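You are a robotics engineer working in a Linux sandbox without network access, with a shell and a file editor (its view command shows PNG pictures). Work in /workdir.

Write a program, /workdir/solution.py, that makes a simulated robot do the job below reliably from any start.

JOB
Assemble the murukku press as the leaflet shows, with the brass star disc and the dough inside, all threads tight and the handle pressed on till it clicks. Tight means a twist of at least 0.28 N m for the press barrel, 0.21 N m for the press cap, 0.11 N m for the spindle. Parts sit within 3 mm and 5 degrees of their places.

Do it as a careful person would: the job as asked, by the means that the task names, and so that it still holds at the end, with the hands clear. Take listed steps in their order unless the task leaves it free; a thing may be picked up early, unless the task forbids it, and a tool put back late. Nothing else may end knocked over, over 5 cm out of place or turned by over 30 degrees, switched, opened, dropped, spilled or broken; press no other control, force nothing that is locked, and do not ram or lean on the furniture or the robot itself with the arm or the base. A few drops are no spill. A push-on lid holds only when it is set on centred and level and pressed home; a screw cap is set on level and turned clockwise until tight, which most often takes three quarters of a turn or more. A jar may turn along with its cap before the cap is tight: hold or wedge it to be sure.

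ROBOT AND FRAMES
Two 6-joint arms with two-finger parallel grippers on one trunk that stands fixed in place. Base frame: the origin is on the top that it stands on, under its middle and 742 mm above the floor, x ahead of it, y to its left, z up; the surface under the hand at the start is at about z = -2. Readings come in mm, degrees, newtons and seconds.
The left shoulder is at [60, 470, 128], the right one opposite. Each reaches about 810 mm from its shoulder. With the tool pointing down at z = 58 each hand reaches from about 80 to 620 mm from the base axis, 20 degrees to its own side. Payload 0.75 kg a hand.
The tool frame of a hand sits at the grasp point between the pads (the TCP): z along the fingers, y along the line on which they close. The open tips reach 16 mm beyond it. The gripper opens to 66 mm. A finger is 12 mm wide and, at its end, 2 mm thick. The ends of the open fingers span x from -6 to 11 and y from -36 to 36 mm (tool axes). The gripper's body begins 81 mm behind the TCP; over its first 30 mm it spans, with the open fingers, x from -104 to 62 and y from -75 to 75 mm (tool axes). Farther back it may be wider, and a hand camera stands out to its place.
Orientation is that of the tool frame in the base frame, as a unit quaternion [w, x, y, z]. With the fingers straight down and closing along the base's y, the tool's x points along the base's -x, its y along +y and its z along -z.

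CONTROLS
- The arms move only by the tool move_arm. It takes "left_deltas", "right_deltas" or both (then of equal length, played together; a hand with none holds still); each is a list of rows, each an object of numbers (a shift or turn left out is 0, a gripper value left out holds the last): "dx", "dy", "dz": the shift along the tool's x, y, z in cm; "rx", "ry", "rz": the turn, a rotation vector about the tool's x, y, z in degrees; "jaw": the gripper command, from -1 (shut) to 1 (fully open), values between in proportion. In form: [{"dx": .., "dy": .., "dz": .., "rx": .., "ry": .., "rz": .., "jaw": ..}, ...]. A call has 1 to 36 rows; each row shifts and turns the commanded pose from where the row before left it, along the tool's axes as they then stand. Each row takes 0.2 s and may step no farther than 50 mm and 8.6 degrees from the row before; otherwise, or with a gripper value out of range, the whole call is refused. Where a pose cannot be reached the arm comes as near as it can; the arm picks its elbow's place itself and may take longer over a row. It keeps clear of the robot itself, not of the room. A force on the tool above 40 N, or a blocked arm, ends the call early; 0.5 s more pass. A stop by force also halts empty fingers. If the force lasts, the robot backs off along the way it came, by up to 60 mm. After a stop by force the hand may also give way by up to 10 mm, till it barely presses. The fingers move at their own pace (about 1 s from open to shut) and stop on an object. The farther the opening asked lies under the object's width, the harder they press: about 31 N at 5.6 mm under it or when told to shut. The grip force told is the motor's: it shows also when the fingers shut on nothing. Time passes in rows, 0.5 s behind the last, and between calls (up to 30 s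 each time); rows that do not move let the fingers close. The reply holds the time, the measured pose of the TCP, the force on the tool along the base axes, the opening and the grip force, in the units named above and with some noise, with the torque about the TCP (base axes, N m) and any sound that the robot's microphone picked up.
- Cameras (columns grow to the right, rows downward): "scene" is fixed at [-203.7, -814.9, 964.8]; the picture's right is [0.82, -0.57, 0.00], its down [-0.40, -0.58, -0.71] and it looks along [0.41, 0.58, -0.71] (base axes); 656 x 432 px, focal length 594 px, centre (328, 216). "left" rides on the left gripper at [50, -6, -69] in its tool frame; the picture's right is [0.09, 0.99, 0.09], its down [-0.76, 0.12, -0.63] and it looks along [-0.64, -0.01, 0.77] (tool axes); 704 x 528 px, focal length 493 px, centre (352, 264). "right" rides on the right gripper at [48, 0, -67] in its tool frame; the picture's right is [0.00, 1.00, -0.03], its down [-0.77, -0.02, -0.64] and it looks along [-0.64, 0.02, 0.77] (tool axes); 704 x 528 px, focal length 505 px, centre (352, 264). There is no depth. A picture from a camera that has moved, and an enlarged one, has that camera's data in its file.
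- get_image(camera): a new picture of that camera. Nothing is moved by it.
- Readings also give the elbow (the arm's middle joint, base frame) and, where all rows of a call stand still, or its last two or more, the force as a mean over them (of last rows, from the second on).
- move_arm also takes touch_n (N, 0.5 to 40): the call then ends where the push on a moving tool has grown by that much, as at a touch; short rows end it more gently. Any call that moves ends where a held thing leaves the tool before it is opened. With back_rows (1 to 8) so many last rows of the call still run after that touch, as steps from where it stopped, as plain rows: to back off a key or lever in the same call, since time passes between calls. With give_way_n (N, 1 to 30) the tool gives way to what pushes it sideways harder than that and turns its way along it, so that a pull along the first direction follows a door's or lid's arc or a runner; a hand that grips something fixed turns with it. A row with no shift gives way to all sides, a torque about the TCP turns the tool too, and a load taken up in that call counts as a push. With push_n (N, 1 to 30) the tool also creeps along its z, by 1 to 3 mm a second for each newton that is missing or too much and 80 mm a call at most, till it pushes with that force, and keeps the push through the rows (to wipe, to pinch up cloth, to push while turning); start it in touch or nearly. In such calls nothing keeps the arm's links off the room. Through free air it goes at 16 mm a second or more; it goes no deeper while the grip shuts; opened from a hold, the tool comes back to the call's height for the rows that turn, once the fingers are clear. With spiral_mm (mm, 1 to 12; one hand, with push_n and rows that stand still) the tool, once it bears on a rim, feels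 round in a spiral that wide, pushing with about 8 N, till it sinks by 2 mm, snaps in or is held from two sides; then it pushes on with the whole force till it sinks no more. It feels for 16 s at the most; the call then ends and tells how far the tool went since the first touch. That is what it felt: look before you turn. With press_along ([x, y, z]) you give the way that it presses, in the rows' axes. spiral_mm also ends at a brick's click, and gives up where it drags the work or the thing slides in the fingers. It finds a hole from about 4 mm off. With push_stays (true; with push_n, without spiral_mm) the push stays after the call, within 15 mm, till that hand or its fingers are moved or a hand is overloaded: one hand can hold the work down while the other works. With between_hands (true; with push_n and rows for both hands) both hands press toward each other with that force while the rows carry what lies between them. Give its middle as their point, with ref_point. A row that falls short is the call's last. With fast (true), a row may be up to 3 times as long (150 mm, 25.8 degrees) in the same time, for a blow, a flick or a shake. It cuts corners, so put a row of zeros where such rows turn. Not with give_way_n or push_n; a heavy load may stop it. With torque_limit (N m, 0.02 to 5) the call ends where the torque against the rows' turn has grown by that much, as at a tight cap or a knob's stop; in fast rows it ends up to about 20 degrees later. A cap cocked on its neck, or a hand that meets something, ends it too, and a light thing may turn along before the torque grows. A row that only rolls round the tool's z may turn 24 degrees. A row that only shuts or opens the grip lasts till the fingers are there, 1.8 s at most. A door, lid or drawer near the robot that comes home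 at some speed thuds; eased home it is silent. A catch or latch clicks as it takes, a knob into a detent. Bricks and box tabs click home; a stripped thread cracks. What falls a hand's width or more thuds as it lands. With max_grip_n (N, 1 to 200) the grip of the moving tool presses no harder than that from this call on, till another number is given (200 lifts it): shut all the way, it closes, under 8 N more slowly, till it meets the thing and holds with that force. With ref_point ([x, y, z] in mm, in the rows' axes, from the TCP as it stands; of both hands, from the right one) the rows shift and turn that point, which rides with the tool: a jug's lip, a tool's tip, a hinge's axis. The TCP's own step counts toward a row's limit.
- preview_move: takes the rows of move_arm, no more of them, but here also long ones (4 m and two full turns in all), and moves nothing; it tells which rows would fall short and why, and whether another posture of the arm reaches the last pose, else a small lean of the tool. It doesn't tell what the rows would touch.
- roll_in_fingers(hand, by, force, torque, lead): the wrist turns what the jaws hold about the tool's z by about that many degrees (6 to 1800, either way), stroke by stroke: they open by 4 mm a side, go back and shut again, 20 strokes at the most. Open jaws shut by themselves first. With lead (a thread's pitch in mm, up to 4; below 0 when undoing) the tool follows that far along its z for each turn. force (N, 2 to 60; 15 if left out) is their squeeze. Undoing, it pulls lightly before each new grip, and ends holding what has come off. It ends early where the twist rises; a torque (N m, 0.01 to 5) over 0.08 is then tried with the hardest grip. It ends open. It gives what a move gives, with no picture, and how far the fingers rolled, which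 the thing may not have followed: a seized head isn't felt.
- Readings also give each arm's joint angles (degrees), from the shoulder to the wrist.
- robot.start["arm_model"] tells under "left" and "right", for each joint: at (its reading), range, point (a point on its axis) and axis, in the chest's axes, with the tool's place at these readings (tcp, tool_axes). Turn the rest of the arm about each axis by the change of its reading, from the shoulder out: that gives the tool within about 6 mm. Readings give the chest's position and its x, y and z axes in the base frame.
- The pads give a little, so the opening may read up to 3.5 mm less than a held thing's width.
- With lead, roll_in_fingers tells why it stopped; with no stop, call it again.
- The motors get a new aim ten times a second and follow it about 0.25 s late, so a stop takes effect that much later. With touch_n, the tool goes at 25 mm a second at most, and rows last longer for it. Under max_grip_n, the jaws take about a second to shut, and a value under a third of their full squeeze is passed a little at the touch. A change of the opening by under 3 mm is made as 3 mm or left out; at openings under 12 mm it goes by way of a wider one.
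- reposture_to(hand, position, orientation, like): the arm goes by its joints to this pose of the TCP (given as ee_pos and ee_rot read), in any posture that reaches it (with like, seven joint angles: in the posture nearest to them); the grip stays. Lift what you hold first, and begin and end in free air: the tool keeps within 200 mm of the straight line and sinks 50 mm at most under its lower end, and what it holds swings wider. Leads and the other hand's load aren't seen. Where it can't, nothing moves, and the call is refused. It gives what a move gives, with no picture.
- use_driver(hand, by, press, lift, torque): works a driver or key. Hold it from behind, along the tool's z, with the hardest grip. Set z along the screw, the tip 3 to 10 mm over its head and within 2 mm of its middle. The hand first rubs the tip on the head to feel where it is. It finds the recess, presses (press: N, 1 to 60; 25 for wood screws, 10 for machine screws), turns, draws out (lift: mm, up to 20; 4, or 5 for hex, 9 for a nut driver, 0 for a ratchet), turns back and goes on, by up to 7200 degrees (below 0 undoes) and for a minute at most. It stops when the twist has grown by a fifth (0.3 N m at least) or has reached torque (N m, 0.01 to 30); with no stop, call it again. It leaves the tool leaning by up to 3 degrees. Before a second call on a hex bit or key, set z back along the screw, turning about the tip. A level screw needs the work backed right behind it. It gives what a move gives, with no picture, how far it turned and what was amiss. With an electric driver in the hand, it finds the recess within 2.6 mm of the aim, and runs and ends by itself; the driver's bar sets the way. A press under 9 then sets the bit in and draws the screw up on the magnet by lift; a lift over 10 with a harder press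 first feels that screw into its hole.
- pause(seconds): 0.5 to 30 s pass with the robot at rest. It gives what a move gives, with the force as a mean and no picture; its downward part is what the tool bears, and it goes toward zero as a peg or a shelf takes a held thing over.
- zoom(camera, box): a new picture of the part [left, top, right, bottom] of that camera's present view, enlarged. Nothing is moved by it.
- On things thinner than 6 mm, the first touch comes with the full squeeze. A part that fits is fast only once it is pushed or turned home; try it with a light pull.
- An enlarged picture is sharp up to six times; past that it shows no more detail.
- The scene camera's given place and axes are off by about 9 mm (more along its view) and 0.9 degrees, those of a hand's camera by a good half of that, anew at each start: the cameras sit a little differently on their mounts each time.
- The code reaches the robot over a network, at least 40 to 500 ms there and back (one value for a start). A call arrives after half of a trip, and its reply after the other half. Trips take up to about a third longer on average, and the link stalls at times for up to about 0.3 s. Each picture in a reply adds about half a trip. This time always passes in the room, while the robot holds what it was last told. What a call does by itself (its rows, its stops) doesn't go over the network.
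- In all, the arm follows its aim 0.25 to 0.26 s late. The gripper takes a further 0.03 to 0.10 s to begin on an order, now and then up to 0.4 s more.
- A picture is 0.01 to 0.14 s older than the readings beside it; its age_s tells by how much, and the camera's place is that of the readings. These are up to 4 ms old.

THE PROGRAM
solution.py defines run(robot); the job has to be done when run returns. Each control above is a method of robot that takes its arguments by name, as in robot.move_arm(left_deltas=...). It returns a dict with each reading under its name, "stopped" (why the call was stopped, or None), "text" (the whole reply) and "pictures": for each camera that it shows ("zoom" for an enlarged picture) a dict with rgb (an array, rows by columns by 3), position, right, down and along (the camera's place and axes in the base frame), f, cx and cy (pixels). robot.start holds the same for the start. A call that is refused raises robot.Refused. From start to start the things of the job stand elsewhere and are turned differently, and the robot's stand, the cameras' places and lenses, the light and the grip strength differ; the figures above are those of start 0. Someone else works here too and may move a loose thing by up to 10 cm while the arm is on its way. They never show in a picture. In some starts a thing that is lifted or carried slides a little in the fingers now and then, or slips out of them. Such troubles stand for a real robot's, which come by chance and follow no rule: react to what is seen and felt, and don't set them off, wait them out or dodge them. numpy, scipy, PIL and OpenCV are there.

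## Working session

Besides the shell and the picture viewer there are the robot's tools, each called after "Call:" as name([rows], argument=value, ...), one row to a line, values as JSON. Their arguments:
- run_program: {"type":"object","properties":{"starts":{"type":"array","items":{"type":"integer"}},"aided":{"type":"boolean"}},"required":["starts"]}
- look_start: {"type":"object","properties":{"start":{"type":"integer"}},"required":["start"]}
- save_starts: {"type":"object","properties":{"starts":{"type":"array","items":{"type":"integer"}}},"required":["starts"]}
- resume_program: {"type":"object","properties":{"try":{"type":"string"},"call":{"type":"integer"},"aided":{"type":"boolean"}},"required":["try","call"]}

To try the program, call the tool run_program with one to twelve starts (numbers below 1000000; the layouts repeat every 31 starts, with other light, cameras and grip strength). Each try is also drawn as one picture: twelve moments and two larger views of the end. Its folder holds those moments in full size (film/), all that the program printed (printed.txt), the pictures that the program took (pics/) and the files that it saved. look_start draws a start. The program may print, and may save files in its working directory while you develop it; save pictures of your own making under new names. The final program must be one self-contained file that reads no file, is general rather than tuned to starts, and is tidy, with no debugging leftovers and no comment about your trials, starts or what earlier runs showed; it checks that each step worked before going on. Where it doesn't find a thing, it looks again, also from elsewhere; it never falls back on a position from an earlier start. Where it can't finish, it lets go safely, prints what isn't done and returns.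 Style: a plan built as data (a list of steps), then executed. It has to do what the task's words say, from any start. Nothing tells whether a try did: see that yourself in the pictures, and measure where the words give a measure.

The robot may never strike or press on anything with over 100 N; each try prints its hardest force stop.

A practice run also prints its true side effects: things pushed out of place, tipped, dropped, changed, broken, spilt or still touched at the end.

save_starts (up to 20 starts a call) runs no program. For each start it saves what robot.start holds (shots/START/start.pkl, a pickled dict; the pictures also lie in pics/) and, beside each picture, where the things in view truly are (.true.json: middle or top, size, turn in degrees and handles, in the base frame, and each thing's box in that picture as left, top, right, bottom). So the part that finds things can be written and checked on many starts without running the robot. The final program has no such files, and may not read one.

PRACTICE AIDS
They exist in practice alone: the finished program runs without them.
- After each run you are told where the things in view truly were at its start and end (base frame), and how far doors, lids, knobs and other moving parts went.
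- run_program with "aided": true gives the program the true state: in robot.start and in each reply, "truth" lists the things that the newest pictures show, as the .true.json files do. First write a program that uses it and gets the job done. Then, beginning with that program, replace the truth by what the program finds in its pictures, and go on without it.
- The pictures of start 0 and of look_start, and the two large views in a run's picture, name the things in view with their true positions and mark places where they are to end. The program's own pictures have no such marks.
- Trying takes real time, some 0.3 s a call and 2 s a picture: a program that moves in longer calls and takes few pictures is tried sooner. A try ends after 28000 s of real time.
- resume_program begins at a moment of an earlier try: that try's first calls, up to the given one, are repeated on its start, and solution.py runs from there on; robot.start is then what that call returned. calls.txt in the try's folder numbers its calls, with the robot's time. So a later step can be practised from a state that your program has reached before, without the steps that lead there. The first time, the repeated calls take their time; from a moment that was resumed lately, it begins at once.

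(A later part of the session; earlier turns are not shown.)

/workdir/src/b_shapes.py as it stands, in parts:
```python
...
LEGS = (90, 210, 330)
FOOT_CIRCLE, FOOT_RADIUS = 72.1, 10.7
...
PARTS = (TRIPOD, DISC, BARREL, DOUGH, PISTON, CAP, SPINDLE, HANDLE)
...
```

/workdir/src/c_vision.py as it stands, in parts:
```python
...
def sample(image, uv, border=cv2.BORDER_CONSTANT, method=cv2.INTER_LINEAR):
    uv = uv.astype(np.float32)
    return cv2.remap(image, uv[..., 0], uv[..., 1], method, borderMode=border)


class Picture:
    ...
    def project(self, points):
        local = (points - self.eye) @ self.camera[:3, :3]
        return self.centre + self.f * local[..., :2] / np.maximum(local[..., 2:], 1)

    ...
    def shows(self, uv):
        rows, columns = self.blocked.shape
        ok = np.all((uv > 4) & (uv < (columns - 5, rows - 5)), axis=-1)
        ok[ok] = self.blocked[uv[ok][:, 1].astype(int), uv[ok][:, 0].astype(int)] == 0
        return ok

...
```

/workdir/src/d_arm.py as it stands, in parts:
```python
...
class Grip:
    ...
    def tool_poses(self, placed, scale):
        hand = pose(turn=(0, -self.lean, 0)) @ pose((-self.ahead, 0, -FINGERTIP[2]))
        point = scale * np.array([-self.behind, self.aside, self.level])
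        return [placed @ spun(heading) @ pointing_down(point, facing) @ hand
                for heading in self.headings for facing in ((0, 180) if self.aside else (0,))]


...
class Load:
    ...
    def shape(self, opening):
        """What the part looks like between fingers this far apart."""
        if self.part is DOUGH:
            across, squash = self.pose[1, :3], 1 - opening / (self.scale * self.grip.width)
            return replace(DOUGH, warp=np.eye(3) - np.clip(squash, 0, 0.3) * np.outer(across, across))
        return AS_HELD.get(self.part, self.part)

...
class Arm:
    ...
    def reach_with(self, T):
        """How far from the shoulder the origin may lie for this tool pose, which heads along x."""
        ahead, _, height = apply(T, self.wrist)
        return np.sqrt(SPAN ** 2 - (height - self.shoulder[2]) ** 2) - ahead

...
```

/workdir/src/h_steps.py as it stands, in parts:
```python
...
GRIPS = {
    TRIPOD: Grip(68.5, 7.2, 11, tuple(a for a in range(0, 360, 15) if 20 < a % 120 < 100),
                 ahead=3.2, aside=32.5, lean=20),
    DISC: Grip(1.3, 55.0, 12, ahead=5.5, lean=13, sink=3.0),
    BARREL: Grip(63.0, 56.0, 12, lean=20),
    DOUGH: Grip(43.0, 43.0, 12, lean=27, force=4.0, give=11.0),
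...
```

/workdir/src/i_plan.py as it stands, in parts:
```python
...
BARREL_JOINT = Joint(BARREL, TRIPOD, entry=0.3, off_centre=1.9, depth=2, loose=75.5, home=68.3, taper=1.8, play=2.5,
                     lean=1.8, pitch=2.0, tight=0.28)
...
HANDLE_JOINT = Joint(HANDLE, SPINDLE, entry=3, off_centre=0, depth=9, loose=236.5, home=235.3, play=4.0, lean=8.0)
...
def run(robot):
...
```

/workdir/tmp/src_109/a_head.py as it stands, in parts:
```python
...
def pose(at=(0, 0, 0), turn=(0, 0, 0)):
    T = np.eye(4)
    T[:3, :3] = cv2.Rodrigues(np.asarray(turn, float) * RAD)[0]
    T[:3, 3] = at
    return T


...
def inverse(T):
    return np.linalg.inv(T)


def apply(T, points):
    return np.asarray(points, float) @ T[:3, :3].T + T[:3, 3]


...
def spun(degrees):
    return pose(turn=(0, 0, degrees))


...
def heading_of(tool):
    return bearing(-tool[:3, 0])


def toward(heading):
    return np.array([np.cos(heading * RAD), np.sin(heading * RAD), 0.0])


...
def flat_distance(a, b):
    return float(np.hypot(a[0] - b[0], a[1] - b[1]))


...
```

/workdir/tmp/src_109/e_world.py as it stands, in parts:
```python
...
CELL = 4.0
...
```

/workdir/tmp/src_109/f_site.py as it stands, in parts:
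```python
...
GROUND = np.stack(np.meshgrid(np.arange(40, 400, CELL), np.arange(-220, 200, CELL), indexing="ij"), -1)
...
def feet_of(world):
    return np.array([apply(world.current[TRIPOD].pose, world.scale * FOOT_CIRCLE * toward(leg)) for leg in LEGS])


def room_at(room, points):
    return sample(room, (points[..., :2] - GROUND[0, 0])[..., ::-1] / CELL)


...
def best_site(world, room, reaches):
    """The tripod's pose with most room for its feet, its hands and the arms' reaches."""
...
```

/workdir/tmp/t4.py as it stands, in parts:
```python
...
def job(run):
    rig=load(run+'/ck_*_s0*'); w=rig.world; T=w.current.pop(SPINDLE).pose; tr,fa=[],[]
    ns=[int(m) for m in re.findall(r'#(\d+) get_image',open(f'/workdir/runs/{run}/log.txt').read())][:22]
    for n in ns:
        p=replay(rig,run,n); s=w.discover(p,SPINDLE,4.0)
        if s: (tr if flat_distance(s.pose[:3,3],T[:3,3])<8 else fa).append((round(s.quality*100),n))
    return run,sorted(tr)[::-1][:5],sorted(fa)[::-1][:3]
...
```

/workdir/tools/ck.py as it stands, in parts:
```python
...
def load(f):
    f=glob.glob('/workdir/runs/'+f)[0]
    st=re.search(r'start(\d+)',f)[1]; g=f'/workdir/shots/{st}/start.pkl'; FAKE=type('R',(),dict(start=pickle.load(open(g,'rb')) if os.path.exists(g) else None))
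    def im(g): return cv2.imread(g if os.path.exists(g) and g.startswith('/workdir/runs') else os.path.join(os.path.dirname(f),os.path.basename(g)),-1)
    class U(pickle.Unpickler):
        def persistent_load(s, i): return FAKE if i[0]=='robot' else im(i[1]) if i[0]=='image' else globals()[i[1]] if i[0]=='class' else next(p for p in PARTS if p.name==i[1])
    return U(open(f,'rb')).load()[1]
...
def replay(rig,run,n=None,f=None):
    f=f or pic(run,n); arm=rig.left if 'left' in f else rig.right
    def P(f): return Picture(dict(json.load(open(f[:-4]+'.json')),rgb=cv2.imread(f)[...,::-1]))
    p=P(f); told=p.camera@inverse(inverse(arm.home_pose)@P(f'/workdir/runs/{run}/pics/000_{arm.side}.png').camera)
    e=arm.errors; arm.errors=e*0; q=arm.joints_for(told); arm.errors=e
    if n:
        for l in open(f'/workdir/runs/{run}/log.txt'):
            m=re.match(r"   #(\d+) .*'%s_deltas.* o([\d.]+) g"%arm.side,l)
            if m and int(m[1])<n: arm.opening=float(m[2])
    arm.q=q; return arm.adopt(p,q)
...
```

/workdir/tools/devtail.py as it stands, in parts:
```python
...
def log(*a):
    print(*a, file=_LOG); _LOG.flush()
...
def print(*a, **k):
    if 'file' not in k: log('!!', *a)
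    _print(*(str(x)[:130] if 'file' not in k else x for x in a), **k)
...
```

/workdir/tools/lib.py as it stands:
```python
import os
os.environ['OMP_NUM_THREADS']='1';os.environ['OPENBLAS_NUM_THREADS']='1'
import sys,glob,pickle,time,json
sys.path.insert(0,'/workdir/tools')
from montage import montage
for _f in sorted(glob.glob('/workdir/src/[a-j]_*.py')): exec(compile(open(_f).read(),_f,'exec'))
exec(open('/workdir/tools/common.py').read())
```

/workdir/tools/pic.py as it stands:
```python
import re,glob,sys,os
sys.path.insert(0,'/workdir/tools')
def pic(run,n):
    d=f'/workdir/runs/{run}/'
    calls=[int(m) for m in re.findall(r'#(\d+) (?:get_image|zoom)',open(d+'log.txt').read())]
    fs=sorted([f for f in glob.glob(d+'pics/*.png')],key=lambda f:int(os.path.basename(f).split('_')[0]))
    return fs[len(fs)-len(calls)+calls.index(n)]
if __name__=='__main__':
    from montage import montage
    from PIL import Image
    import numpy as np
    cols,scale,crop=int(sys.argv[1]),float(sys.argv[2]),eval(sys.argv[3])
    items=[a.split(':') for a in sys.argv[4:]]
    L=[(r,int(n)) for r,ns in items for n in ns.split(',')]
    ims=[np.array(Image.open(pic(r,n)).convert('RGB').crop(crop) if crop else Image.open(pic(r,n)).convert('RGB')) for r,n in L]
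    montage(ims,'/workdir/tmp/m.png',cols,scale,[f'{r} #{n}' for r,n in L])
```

```bash
cd /workdir && ls tools && ls runs/110_start1004/pics | head -50 | tr '\n' ' ' && python - <<'E'
exec(open('/workdir/tools/ck.py').read())
ims=[]
for r in ('110_start1004','110_start1066'):
    rig=load(r+'/ck_*_s0*')
    room=rig.room
    im=cv2.applyColorMap((room.clip(0,60)*4).astype(np.uint8),cv2.COLORMAP_VIRIDIS)
    im[room==0]=0
    reaches=[]
    world=rig.world
    for joint in (BARREL_JOINT,HANDLE_JOINT):
        grip, seat = GRIPS[joint.part], pose((0, 0, world.table + world.scale * (joint.loose + joint.depth)))
        arm = rig.left if grip.lean else rig.right
        reaches.append((arm, arm.reach_with(grip.tool_poses(seat @ spun(-grip.headings[0]), world.scale)[0])))
    site=best_site(world,room,reaches); print(r,site[:3,3],heading_of(site))
    K=5; im=cv2.resize(im,None,fx=K,fy=K,interpolation=cv2.INTER_NEAREST)
    for leg in LEGS:
        f=apply(site,world.scale*FOOT_CIRCLE*toward(leg)); print(f,room_at(room,f[None,None]))
        c=((f[:2]-GROUND[0,0])/CELL*K)[::-1]; cv2.circle(im,tuple(c.astype(int)),int(11.5/CELL*K),(0,0,255),1)
    ims.append(im[::-1,::-1])
cv2.imwrite('/workdir/tmp/m.png',np.hstack(ims))
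E
```

```text
ba0.py
ba1.py
build.py
casts.py
ck.py
common.py
cover.py
cover2.py
deeps.py
depths.py
devtail.py
discpic.py
doughoff.py
ed.py
errm.py
extremes.py
fing.py
geo.py
heldlib.py
heldseq.py
heldset.py
insp.py
land.py
landings.py
lands.py
layouts.py
leantest.py
lib.py
loads.py
montage.py
offline.py
openings.py
ov.py
ovs.sh
phantom.py
pic.py
plot.py
raw.py
refits.py
sab.py
shapefit.py
show.sh
slips.py
stiff.py
tints.py
tints2.py
truths.py
000_left.json 000_left.png 000_right.json 000_right.png 000_scene.json 000_scene.png 004_left.json 004_left.png 006_left.json 006_left.png 009_left.json 009_left.png 011_left.json 011_left.png 014_left.json 014_left.png 016_left.json 016_left.png 019_left.json 019_left.png 021_left.json 021_left.png 024_left.json 024_left.png 026_left.json 026_left.png 029_left.json 029_left.png 031_left.json 031_left.png 034_left.json 034_left.png 036_left.json 036_left.png 040_right.json 040_right.png 043_right.json 043_right.png 045_right.json 045_right.png 048_right.json 048_right.png 050_right.json 050_right.png 053_right.json 053_right.png 055_right.json 055_right.png 057_right.json 057_right.png 110_start1004 [136.   -76.    -2.64] -130.0
[ 76.67 -26.22  -2.64] [[33.81]]
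[ 122.55 -152.27   -2.64] [[38.63]]
[208.78 -49.51  -2.64] [[30.5]]
110_start1066 [136.   -76.    -2.91] -120.00000000000001
[ 69.04 -37.34  -2.91] [[24.8]]
[ 136.   -153.32   -2.91] [[24.75]]
[202.96 -37.34  -2.91] [[32.4]]
```

View /workdir/tmp/m.png

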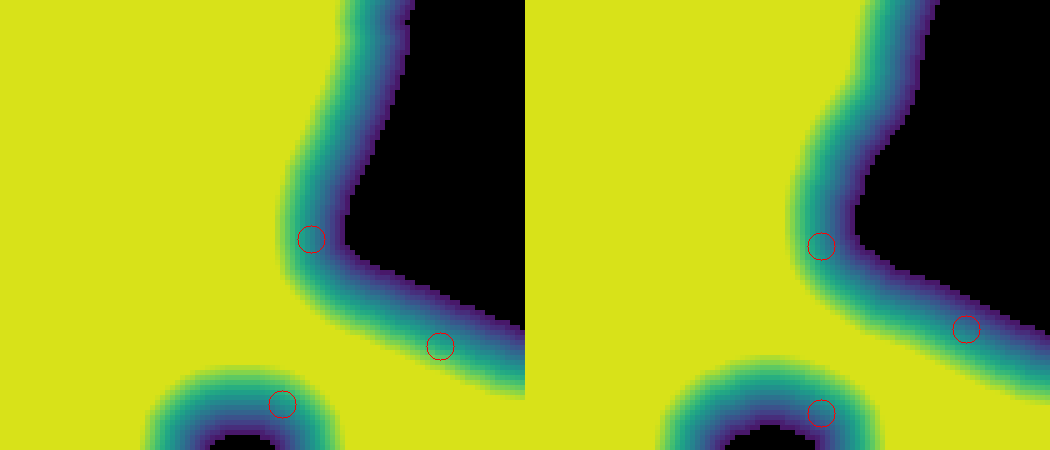

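```bash
cd /workdir && python - <<'E'
import cv2,numpy as np
a=[cv2.imread('/workdir/runs/110_start1004/'+f) for f in ('ov_0062_obs.jpg','ov_0085_obs.jpg','ov_0089_obs.jpg','ov_0103_obs.jpg')]
cv2.imwrite('/workdir/tmp/m.png',np.vstack([np.hstack(a[:2]),np.hstack(a[2:])]))
E
awk '/===== 1 /,0' runs/110_start1004/log.txt | cut -c1-220 | head -64
```

```text
===== 1 stand the tripod within reach
   #59 t150 move_a {'right_deltas': 22} p[281.5, -342.2, 208.3] F[10.8, 7.9, 3.7] M[0.25, -0.17, -0.02] o66.0 g0.1  
   #60 t152 move_a {'left_deltas': 2, 'max_grip_n': 200.0} p[276.6, 327.4, 207.1] F[5.7, -4.2, -2.3] M[-0.15, -0.35, 0.0] o18.9 g0.0  
   #61 t157 move_a {'left_deltas': 14} p[406.7, 172.7, 190.7] F[-9.2, 7.2, -1.3] M[0.35, 0.23, -0.02] o18.9 g0.1  
   #62 get_image {'camera': 'left'} 
  seen tripod:0.95/1.0 | cost 196.3 s 1.074 table -2.8 new [] slack [-0.07  0.02 -0.05  0.01  0.01  0.04] 0.7s
   #63 t163 move_a {'left_deltas': 16} p[417.2, 80.2, 109.3] F[-9.9, 12.0, -2.5] M[-0.3, -0.21, 0.02] o18.9 g0.2  
   #64 get_image {'camera': 'left'} 
   #65 t165 move_a {'left_deltas': 2} p[415.9, 78.6, 110.8] F[-9.9, 12.0, -2.3] M[-0.31, -0.2, 0.02] o18.9 g0.1  
  settled 1 calls, miss [-0.37 -0.08  1.5   0.34  0.21  0.13] sag [-0.08  0.13 -0.16 -0.02  0.14 -0.11]
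   #66 t167 move_a {'left_deltas': 6} p[415.5, 78.5, 87.8] F[1.3, -1.3, 5.6] M[0.29, 0.26, -0.01] o18.9 g0.1  
   #67 t168 move_a {'left_deltas': 2} p[415.9, 77.8, 85.6] F[2.0, -2.5, 6.0] M[0.23, 0.36, 0.02] o18.9 g0.1  
   #68 t169 move_a {'left_deltas': 2} p[416.0, 77.8, 85.5] F[5.1, -6.1, 9.0] M[0.32, 0.45, 0.0] o18.9 g0.2  
   #69 t170 move_a {'left_deltas': 2} p[416.1, 78.0, 85.5] F[10.1, -12.9, 3.7] M[0.21, 0.32, 0.02] o19.1 g1.2  
   #70 t172 move_a {'left_deltas': 2} p[416.0, 78.1, 85.6] F[9.2, -11.5, 5.4] M[0.28, 0.3, -0.04] o19.1 g0.4  
   #71 t173 move_a {'left_deltas': 2} p[416.0, 78.0, 85.6] F[3.8, -5.6, 1.4] M[-0.09, -0.08, 0.03] o18.9 g0.1  
   #72 t174 move_a {'left_deltas': 2} p[416.0, 78.0, 85.6] F[5.2, -8.3, 2.9] M[-0.01, -0.04, 0.01] o19.1 g1.1  
   #73 t176 move_a {'left_deltas': 2} p[416.0, 78.1, 85.6] F[11.2, -13.4, 6.3] M[0.21, 0.26, 0.0] o19.1 g0.7  
   #74 t177 move_a {'left_deltas': 2} p[416.0, 78.1, 85.6] F[7.7, -10.7, 2.8] M[-0.17, -0.19, 0.02] o19.1 g0.4  
   #75 t178 move_a {'left_deltas': 2} p[415.8, 78.9, 85.4] F[9.2, -14.6, 1.5] M[-0.25, -0.26, 0.03] o19.1 g1.3  
  settled 9 calls, miss [-0.35 -0.15 -0.23 -0.41 -0.17 -0.23] sag [ 0.24  0.29 -0.33 -0.18  0.46  0.09]
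   #76 t180 move_a {'left_deltas': 2, 'max_grip_n': 200.0} p[414.9, 79.6, 85.5] F[4.1, -9.4, 0.6] M[-0.27, -0.3, 0.36] o7.1 g28.7  
   #77 t181 move_a {'left_deltas': 5} p[414.2, 84.4, 91.5] F[-2.8, 2.1, -13.9] M[-0.16, -0.35, 0.07] o6.9 g28.8  
   #78 t187 move_a {'left_deltas': 21} p[167.6, -89.3, 135.2] F[-4.0, 15.2, -8.9] M[-0.2, -0.23, 0.09] o7.1 g29.0  
   #79 t189 move_a {'left_deltas': 10} p[162.5, -90.6, 96.8] F[-6.4, 16.7, -0.3] M[0.47, -0.15, -0.09] o7.8 g28.8  
   #80 t192 move_a {'left_deltas': 7} p[162.0, -92.9, 95.9] F[-6.0, 11.6, 5.0] M[0.51, -0.27, -0.01] o7.6 g29.2  
  DIP 9.3 [-0.74 -2.69 -0.86]
   #81 t193 move_a {'left_deltas': 2, 'max_grip_n': 200.0} p[164.1, -93.1, 94.4] F[0.9, -3.4, 8.2] M[0.27, 0.09, -0.1] o18.6 g0.0  
   #82 t194 move_a {'left_deltas': 2} p[165.4, -93.7, 95.3] F[1.8, -6.5, -0.7] M[0.3, 0.22, -0.1] o18.6 g0.0  
   #83 t202 move_a {'left_deltas': 31} p[277.4, 324.8, 213.4] F[-0.3, -2.2, -7.4] M[-0.1, -0.34, 0.04] o18.6 g0.1  
   #84 t208 move_a {'right_deltas': 23} p[139.9, -99.8, 117.7] F[-2.5, -14.4, -3.3] M[-0.27, 0.04, -0.06] o66.0 g0.1  
   #85 get_image {'camera': 'right'} 
  seen tripod:0.97/1.0 | cost 201.0 s 1.074 table -2.7 new [] slack [-0.   -0.   -0.02 -0.    0.   -0.  ] 0.9s
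  INSPECT tripod proud 3.89 tilt 6.3 [140.36 -74.29   1.15] moved [4.36 1.71] vs truth (array([ 2.59,  3.46, 12.92]), 6) tripod yaw 166.0
!! stand the tripod within reach: the tripod does not stand where it should
   #86 t211 move_a {'right_deltas': 2} p[139.7, -99.7, 117.6] F[-0.6, -10.1, -3.3] M[0.28, -0.01, 0.04] o66.0 g0.0  
   #87 t213 move_a {'right_deltas': 2, 'max_grip_n': 200.0} p[139.7, -99.2, 117.8] F[-2.0, -9.7, -3.6] M[0.34, -0.04, 0.04] o19.1 g0.0  
   #88 t220 move_a {'right_deltas': 23} p[166.0, -34.8, 145.1] F[-4.9, -14.2, -6.6] M[0.34, -0.22, -0.06] o19.1 g0.0  
   #89 get_image {'camera': 'right'} 
  seen tripod:0.82/1.0 | cost 199.3 s 1.074 table -2.7 new [] slack [-0.13 -0.07  0.04 -0.01  0.02  0.01] 6.9s
   #90 t230 move_a {'right_deltas': 9} p[129.7, -46.4, 107.8] F[4.9, 20.5, 2.0] M[-0.3, 0.16, 0.04] o19.1 g0.0  
   #91 get_image {'camera': 'right'} 
   #92 t232 move_a {'right_deltas': 2} p[129.5, -47.4, 107.8] F[3.8, 20.1, 0.0] M[-0.06, 0.1, -0.06] o19.1 g0.0  
  settled 1 calls, miss [-0.49  1.14  0.04 -0.12 -0.07  0.16] sag [ 0.26  0.49  0.19 -0.48 -0.04  0.36]
   #93 t234 move_a {'right_deltas': 6} p[129.8, -49.4, 89.8] F[-0.2, 4.7, 6.1] M[-0.29, 0.06, 0.03] o19.1 g0.0  
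   #94 t235 move_a {'right_deltas': 2} p[130.0, -48.9, 84.1] F[-4.8, -16.1, -1.4] M[-0.08, -0.05, -0.01] o19.1 g0.1  
  settled 1 calls, miss [ 0.33  0.3   0.86  0.02 -0.01  0.28] sag [ 0.26  0.2   0.24 -0.49  0.    0.46]
   #95 t237 move_a {'right_deltas': 2, 'max_grip_n': 200.0} p[130.6, -48.6, 84.2] F[-4.1, -20.2, 0.3] M[0.28, -0.15, -0.08] o8.3 g29.3  
   #96 t238 move_a {'right_deltas': 5} p[132.5, -49.8, 100.6] F[-1.9, -0.8, -18.5] M[0.55, 0.02, 0.02] o8.1 g29.1  
   #97 t244 move_a {'right_deltas': 23} p[172.6, -92.5, 136.9] F[4.3, 15.5, -6.9] M[-0.4, -0.17, 0.04] o8.1 g28.9  
   #98 t247 move_a {'right_deltas': 11} p[169.0, -87.3, 90.2] F[-3.1, -0.2, 12.1] M[-0.52, -0.11, -0.01] o8.7 g28.6  
   #99 t250 move_a {'right_deltas': 8} p[169.3, -88.4, 89.4] F[-6.4, -18.8, 16.2] M[0.2, -0.17, 0.02] o8.7 g29.2  
  DIP 8.5 [-0.12 -1.45 -0.67]
   #100 t251 move_a {'right_deltas': 2, 'max_grip_n': 200.0} p[172.6, -89.0, 86.1] F[-1.0, -7.5, 14.9] M[-0.43, 0.18, 0.1] o18.6 g0.0  
   #101 t252 move_a {'right_deltas': 2} p[172.6, -89.4, 86.1] F[-1.8, -4.7, -7.1] M[0.33, 0.05, -0.04] o18.9 g0.2  
   #102 t257 move_a {'right_deltas': 13} p[141.5, -98.4, 151.0] F[-1.6, -14.5, -5.4] M[0.32, 0.04, 0.06] o18.6 g0.1  
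   #103 get_image {'camera': 'right'} 
  seen tripod:0.85/1.0 | cost 203.3 s 1.074 table -2.7 new [] slack [-0.    0.   -0.02 -0.    0.   -0.  ] 1.4s
  INSPECT tripod proud 3.84 tilt 6.4 [141.4  -76.71   1.14] moved [ 5.4  -0.71] vs truth (array([ 2.73,  3.88, 12.9 ]), 6) tripod yaw 54.0
!! stand the tripod within reach: the tripod does not stand where it should
   #104 t260 move_a {'right_deltas': 2} p[141.3, -98.4, 150.9] F[-0.2, -0.6, -3.6] M[0.0, -0.09, 0.0] o18.6 g0.1  
   #105 t261 move_a {'right_deltas': 2, 'max_grip_n': 200.0} p[141.3, -98.4, 150.9] F[-0.3, -0.4, -4.0] M[0.04, -0.12, 0.01] o18.6 g0.0  
   #106 t266 move_a {'right_deltas': 13} p[95.3, -133.5, 168.1] F[-2.7, 14.1, 1.9] M[-0.29, 0.02, -0.17] o18.6 g0.0  
   #107 get_image {'camera': 'right'} 
```

View /workdir/tmp/m.png

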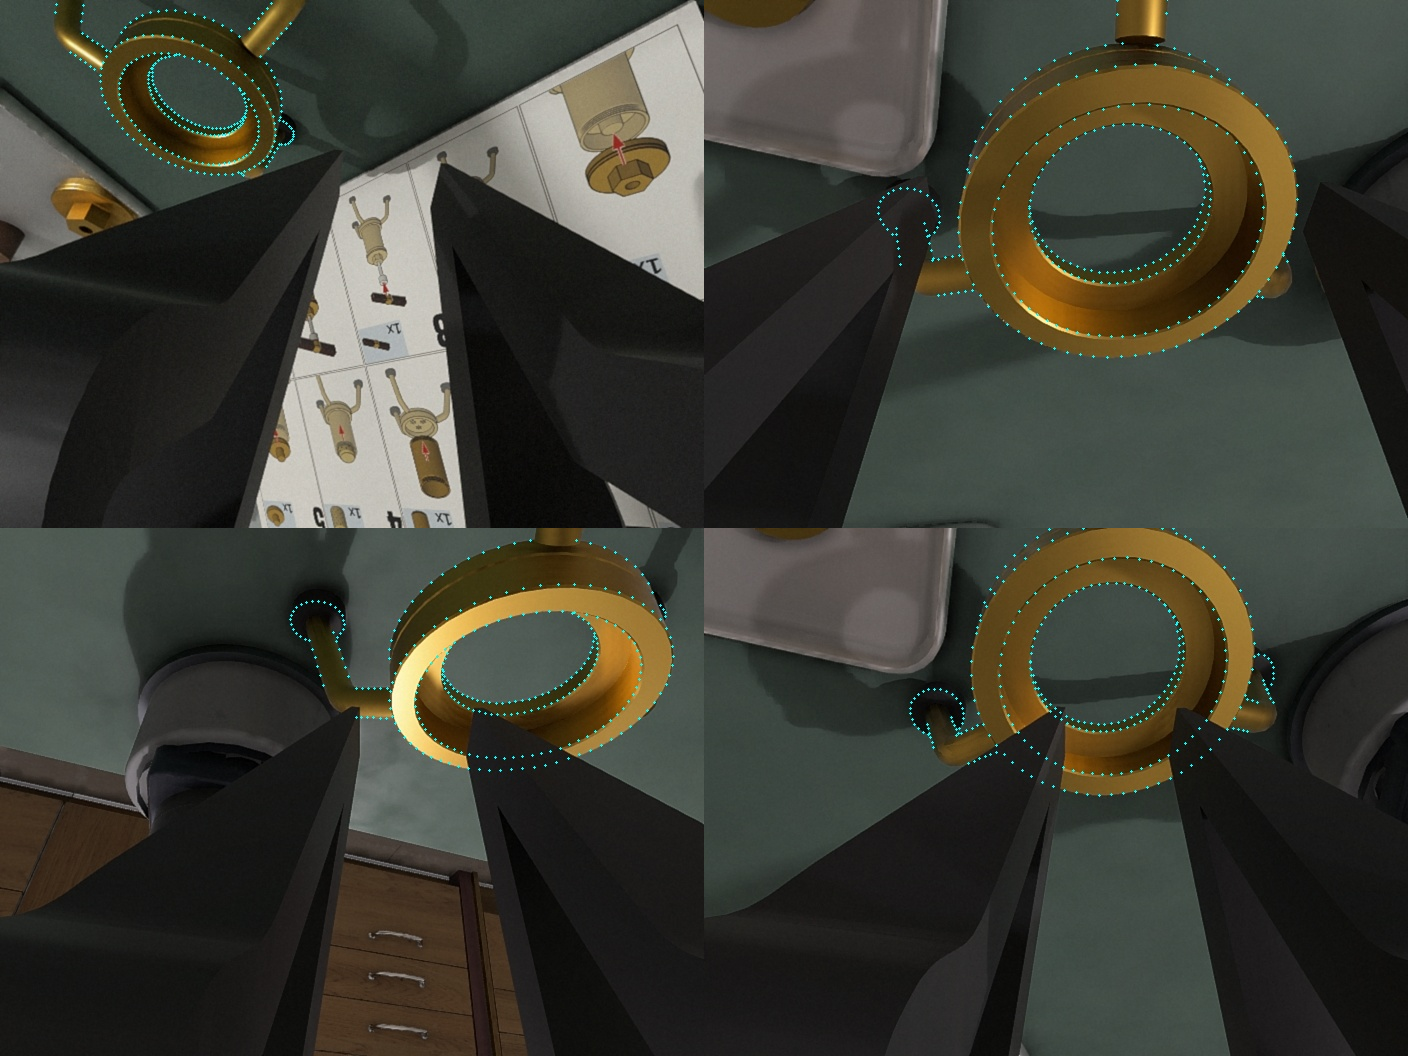

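```bash
cd /workdir && ls runs/110_start1004/film && python - <<'E'
import cv2,numpy as np,glob
a=[cv2.imread('/workdir/runs/110_start1004/'+f) for f in ('ov_0107_obs.jpg','ov_0125_obs.jpg','ov_0142_obs.jpg')]
f=sorted(glob.glob('/workdir/runs/110_start1004/film/*'))[-1]; b=cv2.imread(f); print(f,b.shape)
h,w=b.shape[:2]
b=cv2.resize(b[int(.52*h):int(.78*h),int(.34*w):int(.58*w)],(704,528),interpolation=cv2.INTER_CUBIC)
cv2.imwrite('/workdir/tmp/m.png',np.vstack([np.hstack(a[:2]),np.hstack([a[2],cv2.convertScaleAbs(b,alpha=1.8)])]))
E
```

```text
00_0s.png
01_19s.png
02_46s.png
03_95s.png
04_116s.png
05_172s.png
06_208s.png
07_257s.png
08_305s.png
09_360s.png
10_445s.png
11_499s.png
/workdir/runs/110_start1004/film/11_499s.png (400, 640, 3)
```

View /workdir/tmp/m.png

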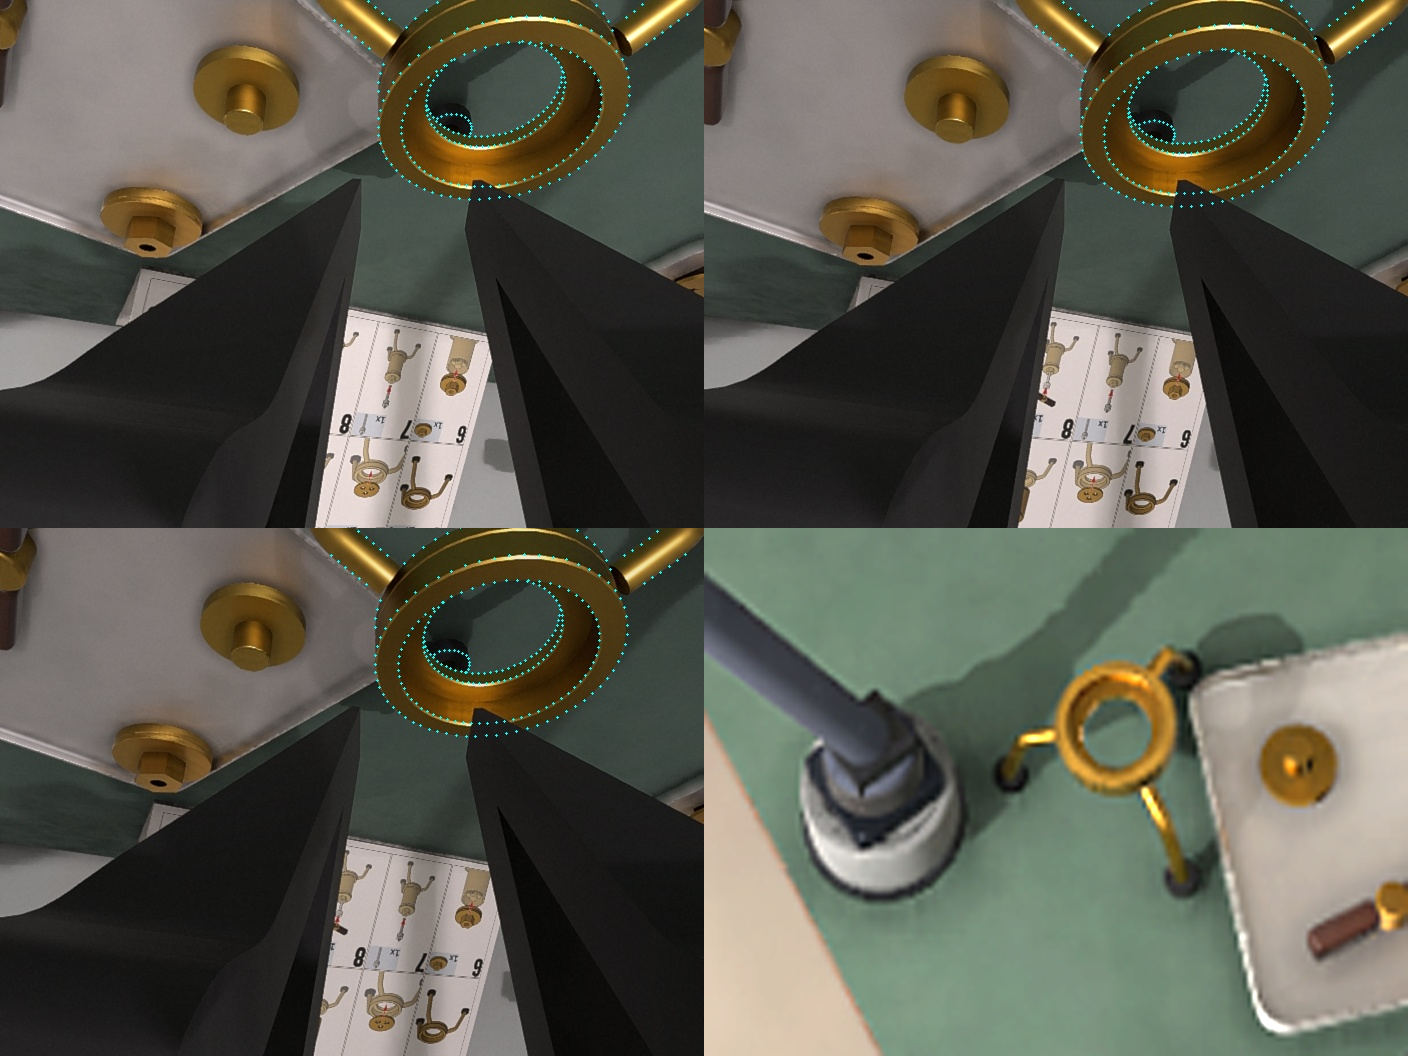

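```bash
cd /workdir && cat tools/common.py tools/pic.py | head -60; python - <<'E'
import json,glob
f=sorted(glob.glob('/workdir/shots/1004/pics/*.true.json')); print(f)
d=json.load(open([x for x in f if 'scene' in x][0]))
for t in (d if isinstance(d,list) else d.get('things',d)): 
    if 'tray' in str(t) or 'tripod' in str(t): print(t)
E
ls -d runs/*/ck_*_s0* | wc -l; ls -d runs/*/ck_*_s0* | awk -F/ '{print $2}' | tr '\n' ' '; df -h /workdir | tail -1
```

```text
np.set_printoptions(suppress=True,linewidth=200,precision=2)
TN={'tripod':'press tripod','star disc':'star disc','barrel':'press barrel','dough':'dough roll','piston':'piston','cap':'press cap','spindle':'spindle','handle':'wooden handle'}
def true_poses(truth):
    T={t['name']:t for t in truth};out={}
    for p in PARTS:
        t=T.get(TN[p.name])
        if t is None: continue
        P=pose([*t['centre'][:2],t['foot_top_z'][0]],(0,0,t['yaw']))
        if p is TRIPOD: P=P@pose((0,-18.2*t['size'][0]/146.7,0))
        out[p]=P
    return out
def draw(im,pic,part,T,s,col=(0,255,255),r=0):
    P,_=part.outline(apply(inverse(T),pic.eye)/s)
    for u in pic.project(apply(T,s*P)).clip(-9,2000):
        cv2.circle(im,(int(round(u[0])),int(round(u[1]))),r,col,-1)
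    return im
import re,glob,sys,os
sys.path.insert(0,'/workdir/tools')
def pic(run,n):
    d=f'/workdir/runs/{run}/'
    calls=[int(m) for m in re.findall(r'#(\d+) (?:get_image|zoom)',open(d+'log.txt').read())]
    fs=sorted([f for f in glob.glob(d+'pics/*.png')],key=lambda f:int(os.path.basename(f).split('_')[0]))
    return fs[len(fs)-len(calls)+calls.index(n)]
if __name__=='__main__':
    from montage import montage
    from PIL import Image
    import numpy as np
    cols,scale,crop=int(sys.argv[1]),float(sys.argv[2]),eval(sys.argv[3])
    items=[a.split(':') for a in sys.argv[4:]]
    L=[(r,int(n)) for r,ns in items for n in ns.split(',')]
    ims=[np.array(Image.open(pic(r,n)).convert('RGB').crop(crop) if crop else Image.open(pic(r,n)).convert('RGB')) for r,n in L]
    montage(ims,'/workdir/tmp/m.png',cols,scale,[f'{r} #{n}' for r,n in L])
['/workdir/shots/1004/pics/000_left.true.json', '/workdir/shots/1004/pics/000_right.true.json', '/workdir/shots/1004/pics/000_scene.true.json']
{'name': 'press tripod', 'centre': [406.0, 44.0, 36.0], 'size': [158.0, 140.0, 83.0], 'yaw': -127.0, 'tilt': 0, 'foot_top_z': [-5.0, 78.0], 'box': [338, 176, 377, 225]}
{'name': 'disc tray', 'centre': [376.0, 329.0, 1.0], 'size': [221.0, 254.0, 13.0], 'yaw': -87.0, 'tilt': 0, 'foot_top_z': [-5.0, 8.0], 'box': [249, 113, 348, 189]}
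{'name': 'spindle tray', 'centre': [284.0, -228.0, 13.0], 'size': [237.0, 280.0, 37.0], 'yaw': -114.0, 'tilt': 0, 'foot_top_z': [-5.0, 32.0], 'box': [332, 241, 449, 336]}
88
057_start53 057_start57 057_start60 057_start61 057_start63 057_start64 057_start65 057_start66 057_start67 057_start68 057_start69 057_start70 061_start74 061_start75 061_start76 061_start79 061_start81 061_start82 061_start83 061_start84 062_start84 062_start85 062_start86 062_start87 062_start88 062_start89 062_start90 062_start91 062_start92 062_start93 062_start94 062_start95 068_start108 068_start109 068_start110 068_start111 068_start112 068_start113 068_start114 068_start115 068_start116 068_start117 073_start128 073_start130 073_start131 073_start132 073_start133 073_start134 073_start135 073_start136 074_start131 074_start134 074_start136 102_start161 102_start162 102_start163 102_start164 102_start165 102_start166 102_start167 102_start168 102_start169 102_start171 102_start172 109_start1000 109_start1013 109_start1023 109_start1043 109_start1057 109_start1058 109_start1066 109_start1083 109_start1109 109_start1110 109_start1115 109_start170 110_start1004 110_start1013 110_start1023 110_start1027 110_start1031 110_start1041 110_start1043 110_start1059 110_start1066 110_start1076 110_start1078 110_start1103 /dev/vda        252G   15G   67G  18% /
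```

```bash
cd /workdir && cat > tools/sitelib.py <<'E'
exec(open('/workdir/tools/ck.py').read())
def trays(run):
    st=int(run.split('start')[1])
    for k in [st]+list(range(st%31,1120,31)):
        f=f'/workdir/shots/{k}/pics/000_scene.true.json'
        if os.path.exists(f):
            d=json.load(open(f)); d=d if isinstance(d,list) else d.get('things',d)
            T=[t for t in d if 'tray' in t['name']]
            if len(T)==2: return T
def tray_gap(T,p):
    out=[]
    for t in T:
        l=apply(inverse(pose((*t['centre'][:2],0),(0,0,t['yaw']))),np.concatenate([p[...,:2],np.zeros(p.shape[:-1]+(1,))],-1))[...,:2]
        e=abs(l)-np.array(t['size'][:2])/2
        out.append(np.linalg.norm(e.clip(0),axis=-1)+np.minimum(0,e.max(-1)))
    return np.min(out,0)
def reaches_of(rig):
    world=rig.world; reaches=[]
    for joint in (BARREL_JOINT,HANDLE_JOINT):
        grip, seat = GRIPS[joint.part], pose((0, 0, world.table + world.scale * (joint.loose + joint.depth)))
        arm = rig.left if grip.lean else rig.right
        reaches.append((arm, arm.reach_with(grip.tool_poses(seat @ spun(-grip.headings[0]), world.scale)[0])))
    return reaches
def survey_pics(rig,run):
    calls=[int(m) for m in re.findall(r'#(\d+) get_image',open(f'/workdir/runs/{run}/log.txt').read())][:28]
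    return [replay(rig,run,n) for n in calls]
E
cat > tmp/t.py <<'E'
exec(open('/workdir/tools/sitelib.py').read())
from multiprocessing import Pool
def one(run):
    try:
        rig=load(run+'/ck_*_s0*'); world=rig.world
        for a in rig.arms:
            if not hasattr(a,'grey'): a.grey=np.ones(3)
        P=survey_pics(rig,run)
        out={}
        for h in (0,6,13):
            points = np.dstack([GROUND, np.full(GROUND.shape[:2], world.table+h)])
            own=[(p,p.project(points)) for p in P]
            out[h]=(np.array([sample(cv2.blur(p.rgb,(5,5)),uv) for p,uv in own]),np.array([p.shows(uv) for p,uv in own]))
        W=dict(table=world.table,scale=world.scale,cur={p.name:v.pose for p,v in world.current.items()},reaches=[(a.shoulder,r) for a,r in reaches_of(rig)],room=rig.room,trays=trays(run),eyes=np.array([p.eye for p in P]))
        return run,out,W
    except Exception as e:
        return run,None,repr(e)
runs=[f.split('/')[-2] for f in sorted(glob.glob('/workdir/runs/*/ck_*_s0*'))]
R=Pool(2).map(one,runs)
print([(r,w) for r,o,w in R if o is None])
pickle.dump([x for x in R if x[1]],open('/workdir/tmp/sites.pkl','wb'))
E
time python tmp/t.py; ls -la tmp/sites.pkl
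```

```text
[]
-rw-r--r-- 1 agent agent 283015498 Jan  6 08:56 tmp/sites.pkl
real	0m55.296s
user	1m31.923s
sys	0m4.783s
```

```bash
cd /workdir && cat > tools/siteeval.py <<'E'
exec(open('/workdir/tools/sitelib.py').read())
from types import SimpleNamespace as NS
R=pickle.load(open('/workdir/tmp/sites.pkl','rb'))
seen_=set(); R=[x for x in R if not (x[0].split('_')[1] in seen_ or seen_.add(x[0].split('_')[1]))]
def fake(W):
    cur={p:NS(part=p,pose=W['cur'][p.name],at=W['cur'][p.name][:3,3]) for p in PARTS}
    return NS(table=W['table'],scale=W['scale'],current=cur),[(NS(shoulder=s),r) for s,r in W['reaches']]
def roomv(out,world,hs=(0,),tol=0.12,share=0.3):
    bare_all=True
    for h in hs:
        C,S=out[h]; views=votes=0
        for k in (slice(0,14),slice(14,28)):
            tints=np.diff(np.log(C[k].astype(np.float32)+1),axis=-1); seen=S[k]
            bare=np.linalg.norm(tints-np.median(tints[seen],axis=0),axis=-1)<tol
            views=views+seen.sum(0); votes=votes+(seen&bare).sum(0)
        bare_all=bare_all&(votes>share*views)
    bare=bare_all
    for foot in feet_of(world): bare|=np.linalg.norm(GROUND-foot[:2],axis=-1)<2*FOOT_RADIUS
    return CELL*cv2.distanceTransform(cv2.medianBlur(bare.astype(np.uint8),5),cv2.DIST_L2,5)
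def evaluate(**kw):
    rows=[]
    for run,out,W in R:
        world,reaches=fake(W); room=roomv(out,world,**kw) if kw else W['room']
        site=best_site(world,room,reaches)
        feet=np.array([apply(site,world.scale*FOOT_CIRCLE*toward(l)) for l in LEGS])
        gap=(tray_gap(W['trays'],feet)-world.scale*FOOT_RADIUS).min()
        mast=(np.linalg.norm(feet[:,:2],axis=1)-world.scale*FOOT_RADIUS).min()
        reach=min(r-flat_distance(a.shoulder,site[:3,3]) for a,r in reaches)
        true=tray_gap(W['trays'],GROUND); near=(true>10)&(true<30)&(GROUND[...,0]<260)&(GROUND[...,0]>90)&(abs(GROUND[...,1])<180)
        over=(room-true)[near]
        rows.append((gap,mast,reach,np.hypot(*site[:2,3]),over.max() if len(over) else 0,over.min() if len(over) else 0,run,site[:2,3]))
    rows.sort(key=lambda r:r[0]); A=np.array([r[:6] for r in rows])
    print(kw); print('  min',A.min(0),'\n  p10',np.percentile(A,10,axis=0),'\n  med',np.median(A,0),'\n  max',A.max(0))
    for r in rows[:5]: print('    ',np.array(r[:6]),r[6:])
    return rows
E
cat > tmp/t.py <<'E'
exec(open('/workdir/tools/siteeval.py').read())
print(len(R))
evaluate()
evaluate(hs=(0,))
evaluate(hs=(13,))
evaluate(hs=(0,13))
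evaluate(hs=(13,),share=0.5)
evaluate(hs=(0,),share=0.5)
E
python tmp/t.py
```

```text
80
{}
  min [  2.53  64.44  -3.8  153.1    2.56 -29.93] 
  p10 [ 36.42  83.64  -2.69 162.83   5.18 -12.08] 
  med [ 72.81 119.69   5.54 169.94  13.29  -5.58] 
  max [143.3  146.63  14.07 181.24  49.74   8.15]
     [  2.53  69.53  -1.7  155.79  17.64  -0.61] ('110_start1004', array([136., -76.]))
     [  8.32  64.44  -1.04 153.1   11.96  -6.81] ('073_start136', array([128., -84.]))
     [  8.95 126.61   0.55 162.83   4.61 -29.24] ('109_start1013', array([144., -76.]))
     [ 10.57 122.34   2.95 155.79  11.06 -29.88] ('061_start83', array([136., -76.]))
     [ 14.    67.11  -0.97 155.79   8.6   -7.49] ('061_start74', array([136., -76.]))
{'hs': (0,)}
  min [  2.43  64.44  -3.8  153.1    1.71 -29.93] 
  p10 [ 36.42  83.64  -2.75 162.83   5.18 -10.98] 
  med [ 75.38 119.52   5.54 169.94  12.02  -5.33] 
  max [143.3  146.63  14.07 181.24  49.74   8.75]
     [  2.43  69.77  -0.97 155.79  10.43  -4.38] ('061_start74', array([136., -76.]))
     [  2.53  69.53  -1.7  155.79  17.64  -0.21] ('110_start1004', array([136., -76.]))
     [  2.56  69.47  -0.42 155.79  10.43  -7.49] ('102_start167', array([136., -76.]))
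     [  8.32  64.44  -1.04 153.1   11.96  -6.41] ('073_start136', array([128., -84.]))
     [  8.95 126.61   0.55 162.83   7.71 -26.42] ('109_start1013', array([144., -76.]))
{'hs': (13,)}
  min [  5.67  64.44  -3.8  153.1    3.12 -29.91] 
  p10 [ 24.63  84.67  -2.69 162.83   5.3   -5.57] 
  med [ 72.64 126.86   5.54 169.94  11.96  -1.73] 
  max [143.3  146.63  14.07 181.24  42.08   5.61]
     [  5.67  77.24  -1.94 162.83  10.43  -3.84] ('109_start1066', array([144., -76.]))
     [  5.76  77.08  -2.01 162.83  10.16  -4.38] ('102_start167', array([144., -76.]))
     [  6.01  71.22  -1.72 159.85  11.96  -2.91] ('061_start74', array([136., -84.]))
     [  6.28  68.24  -0.88 153.1   11.96  -4.38] ('110_start1004', array([128., -84.]))
     [  8.32  64.44  -1.04 153.1   13.95  -2.36] ('073_start136', array([128., -84.]))
{'hs': (0, 13)}
  min [  5.67  64.41  -3.8  153.1    0.34 -29.93] 
  p10 [ 24.63  84.79  -2.69 162.83   3.55 -11.02] 
  med [ 76.38 126.91   5.54 169.94  10.42  -5.57] 
  max [143.3  146.63  14.07 181.24  36.11   5.61]
     [  5.67  77.24  -1.94 162.83   8.6   -8.62] ('109_start1066', array([144., -76.]))
     [  5.76  77.08  -2.01 162.83  10.16  -7.49] ('102_start167', array([144., -76.]))
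     [  8.31  64.41  -0.88 153.1   11.95  -4.38] ('110_start1004', array([128., -84.]))
     [  8.32  64.44  -1.04 153.1   11.96  -6.41] ('073_start136', array([128., -84.]))
     [ 10.48 122.32   2.14 155.79   0.34 -29.91] ('109_start1013', array([136., -76.]))
{'hs': (13,), 'share': 0.5}
  min [  5.67  64.44  -3.8  153.1  -10.22 -29.98] 
  p10 [ 24.62  89.57  -2.69 162.83   5.21 -26.22] 
  med [ 69.97 125.35   5.54 169.94  10.41  -2.78] 
  max [143.3  146.63  14.07 181.24  17.09   5.26]
     [  5.67  77.24  -1.94 162.83  10.16  -4.38] ('109_start1066', array([144., -76.]))
     [  5.76  77.08  -2.01 162.83  10.16  -4.79] ('102_start167', array([144., -76.]))
     [  6.01  71.22  -1.72 159.85   9.26  -3.56] ('061_start74', array([136., -84.]))
     [  6.08  70.97  -1.91 159.85  10.16  -4.79] ('110_start1004', array([136., -84.]))
     [  8.32  64.44  -1.04 153.1   11.96  -2.91] ('073_start136', array([128., -84.]))
{'hs': (0,), 'share': 0.5}
  min [ -1.48  64.44  -3.8  148.86  -5.66 -29.93] 
  p10 [ 32.6   84.79  -2.75 162.83  -0.29 -29.16] 
  med [ 72.29 119.6    5.54 169.94   3.68  -8.88] 
  max [143.3  146.63  14.07 181.24  23.71   5.26]
     [ -1.48 110.11  -2.28 177.13  -0.29 -29.88] ('061_start83', array([160., -76.]))
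     [  8.32  64.44  -1.04 153.1    3.66 -10.07] ('073_start136', array([128., -84.]))
     [ 12.   116.5    3.57 148.86  -5.66 -29.88] ('109_start1013', array([128., -76.]))
     [ 14.    67.11  -0.97 155.79  -0.18 -10.07] ('061_start74', array([136., -76.]))
     [ 14.    66.8   -0.42 155.79   1.37 -13.17] ('102_start167', array([136., -76.]))
```

```bash
cd /workdir && grep -h "INSPECT tripod" runs/1[01]*/log.txt runs/06[28]*/log.txt | grep -v "tilt [3-9]" | sed 's/.*moved \[\([^]]*\)\].*/\1/' | awk '{printf "%.1f,%.1f ", $1,$2}'; echo; cat > tmp/t.py <<'E'
exec(open('/workdir/tools/siteeval.py').read())
R=[x for x in R if int(x[0].split('start')[1])%31 in (12,21)]
print([x[0] for x in R])
_room=roomv
def roomv(out,world,k=0,sig=5,**kw):
    d=_room(out,world,**kw)
    sd=d-CELL*cv2.distanceTransform((d==0).astype(np.uint8),cv2.DIST_L2,5)
    return d-k*(cv2.GaussianBlur(sd,(0,0),sig)-sd).clip(0)
for kw in (dict(hs=(0,13)),dict(hs=(0,13),k=2),dict(hs=(0,13),k=3),dict(hs=(6,),share=0.4),dict(hs=(0,),share=0.4),dict(hs=(0,13),share=0.4)):
    rows=evaluate(**kw); print([round(r[0],1) for r in rows])
E
python tmp/t.py | grep -v '^  '
```

```text
5.8,1.2 -2.5,-0.6 -2.1,3.1 -0.4,0.4 -1.0,1.8 -1.2,1.0 1.6,0.9 -1.0,-0.1 1.9,1.5 -0.6,3.8 -0.2,0.4 3.1,2.9 4.2,5.5 -1.9,-0.5 4.5,-2.0 -1.2,3.3 0.7,-2.3 2.9,2.6 -2.3,0.6 0.7,-1.7 -1.8,-0.6 0.7,6.1 -0.3,-1.1 -0.5,4.3 -1.7,0.6 -0.6,4.2 6.2,-0.1 -1.9,-1.0 3.7,-2.0 -1.0,-3.8 1.5,5.0 -1.1,-0.5 2.2,0.8 0.1,-1.2 -4.1,-1.1 -1.1,1.0 1.3,-0.7 -0.8,-2.6 0.2,2.1 0.7,-2.8 -0.0,-1.6 -1.1,3.8 0.1,6.3 -1.4,-4.2 3.9,-0.9 -0.4,-1.9 2.9,-0.1 1.0,5.0 -0.0,-3.1 0.0,-2.1 0.1,0.2 2.9,-3.4 3.0,-1.0 -0.6,-0.4 -0.3,-1.6 -1.6,2.7 
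['061_start74', '061_start83', '068_start114', '073_start136', '102_start167', '109_start1013', '109_start1066', '110_start1004']
{'hs': (0, 13)}
[np.float64(5.7), np.float64(5.8), np.float64(8.3), np.float64(8.3), np.float64(10.5), np.float64(14.0), np.float64(23.7), np.float64(23.7)]
{'hs': (0, 13), 'k': 2}
[np.float64(5.7), np.float64(5.8), np.float64(6.3), np.float64(8.3), np.float64(14.0), np.float64(18.3), np.float64(23.7), np.float64(23.7)]
{'hs': (0, 13), 'k': 3}
[np.float64(1.1), np.float64(5.7), np.float64(6.3), np.float64(6.8), np.float64(8.3), np.float64(13.1), np.float64(20.0), np.float64(23.7)]
{'hs': (6,), 'share': 0.4}
[np.float64(8.3), np.float64(10.5), np.float64(14.0), np.float64(14.0), np.float64(14.0), np.float64(14.0), np.float64(23.7), np.float64(23.7)]
{'hs': (0,), 'share': 0.4}
[np.float64(8.3), np.float64(10.3), np.float64(13.6), np.float64(14.0), np.float64(14.0), np.float64(14.0), np.float64(14.0), np.float64(23.7)]
{'hs': (0, 13), 'share': 0.4}
[np.float64(5.7), np.float64(5.8), np.float64(6.4), np.float64(8.3), np.float64(10.3), np.float64(10.5), np.float64(14.0), np.float64(23.7)]
```

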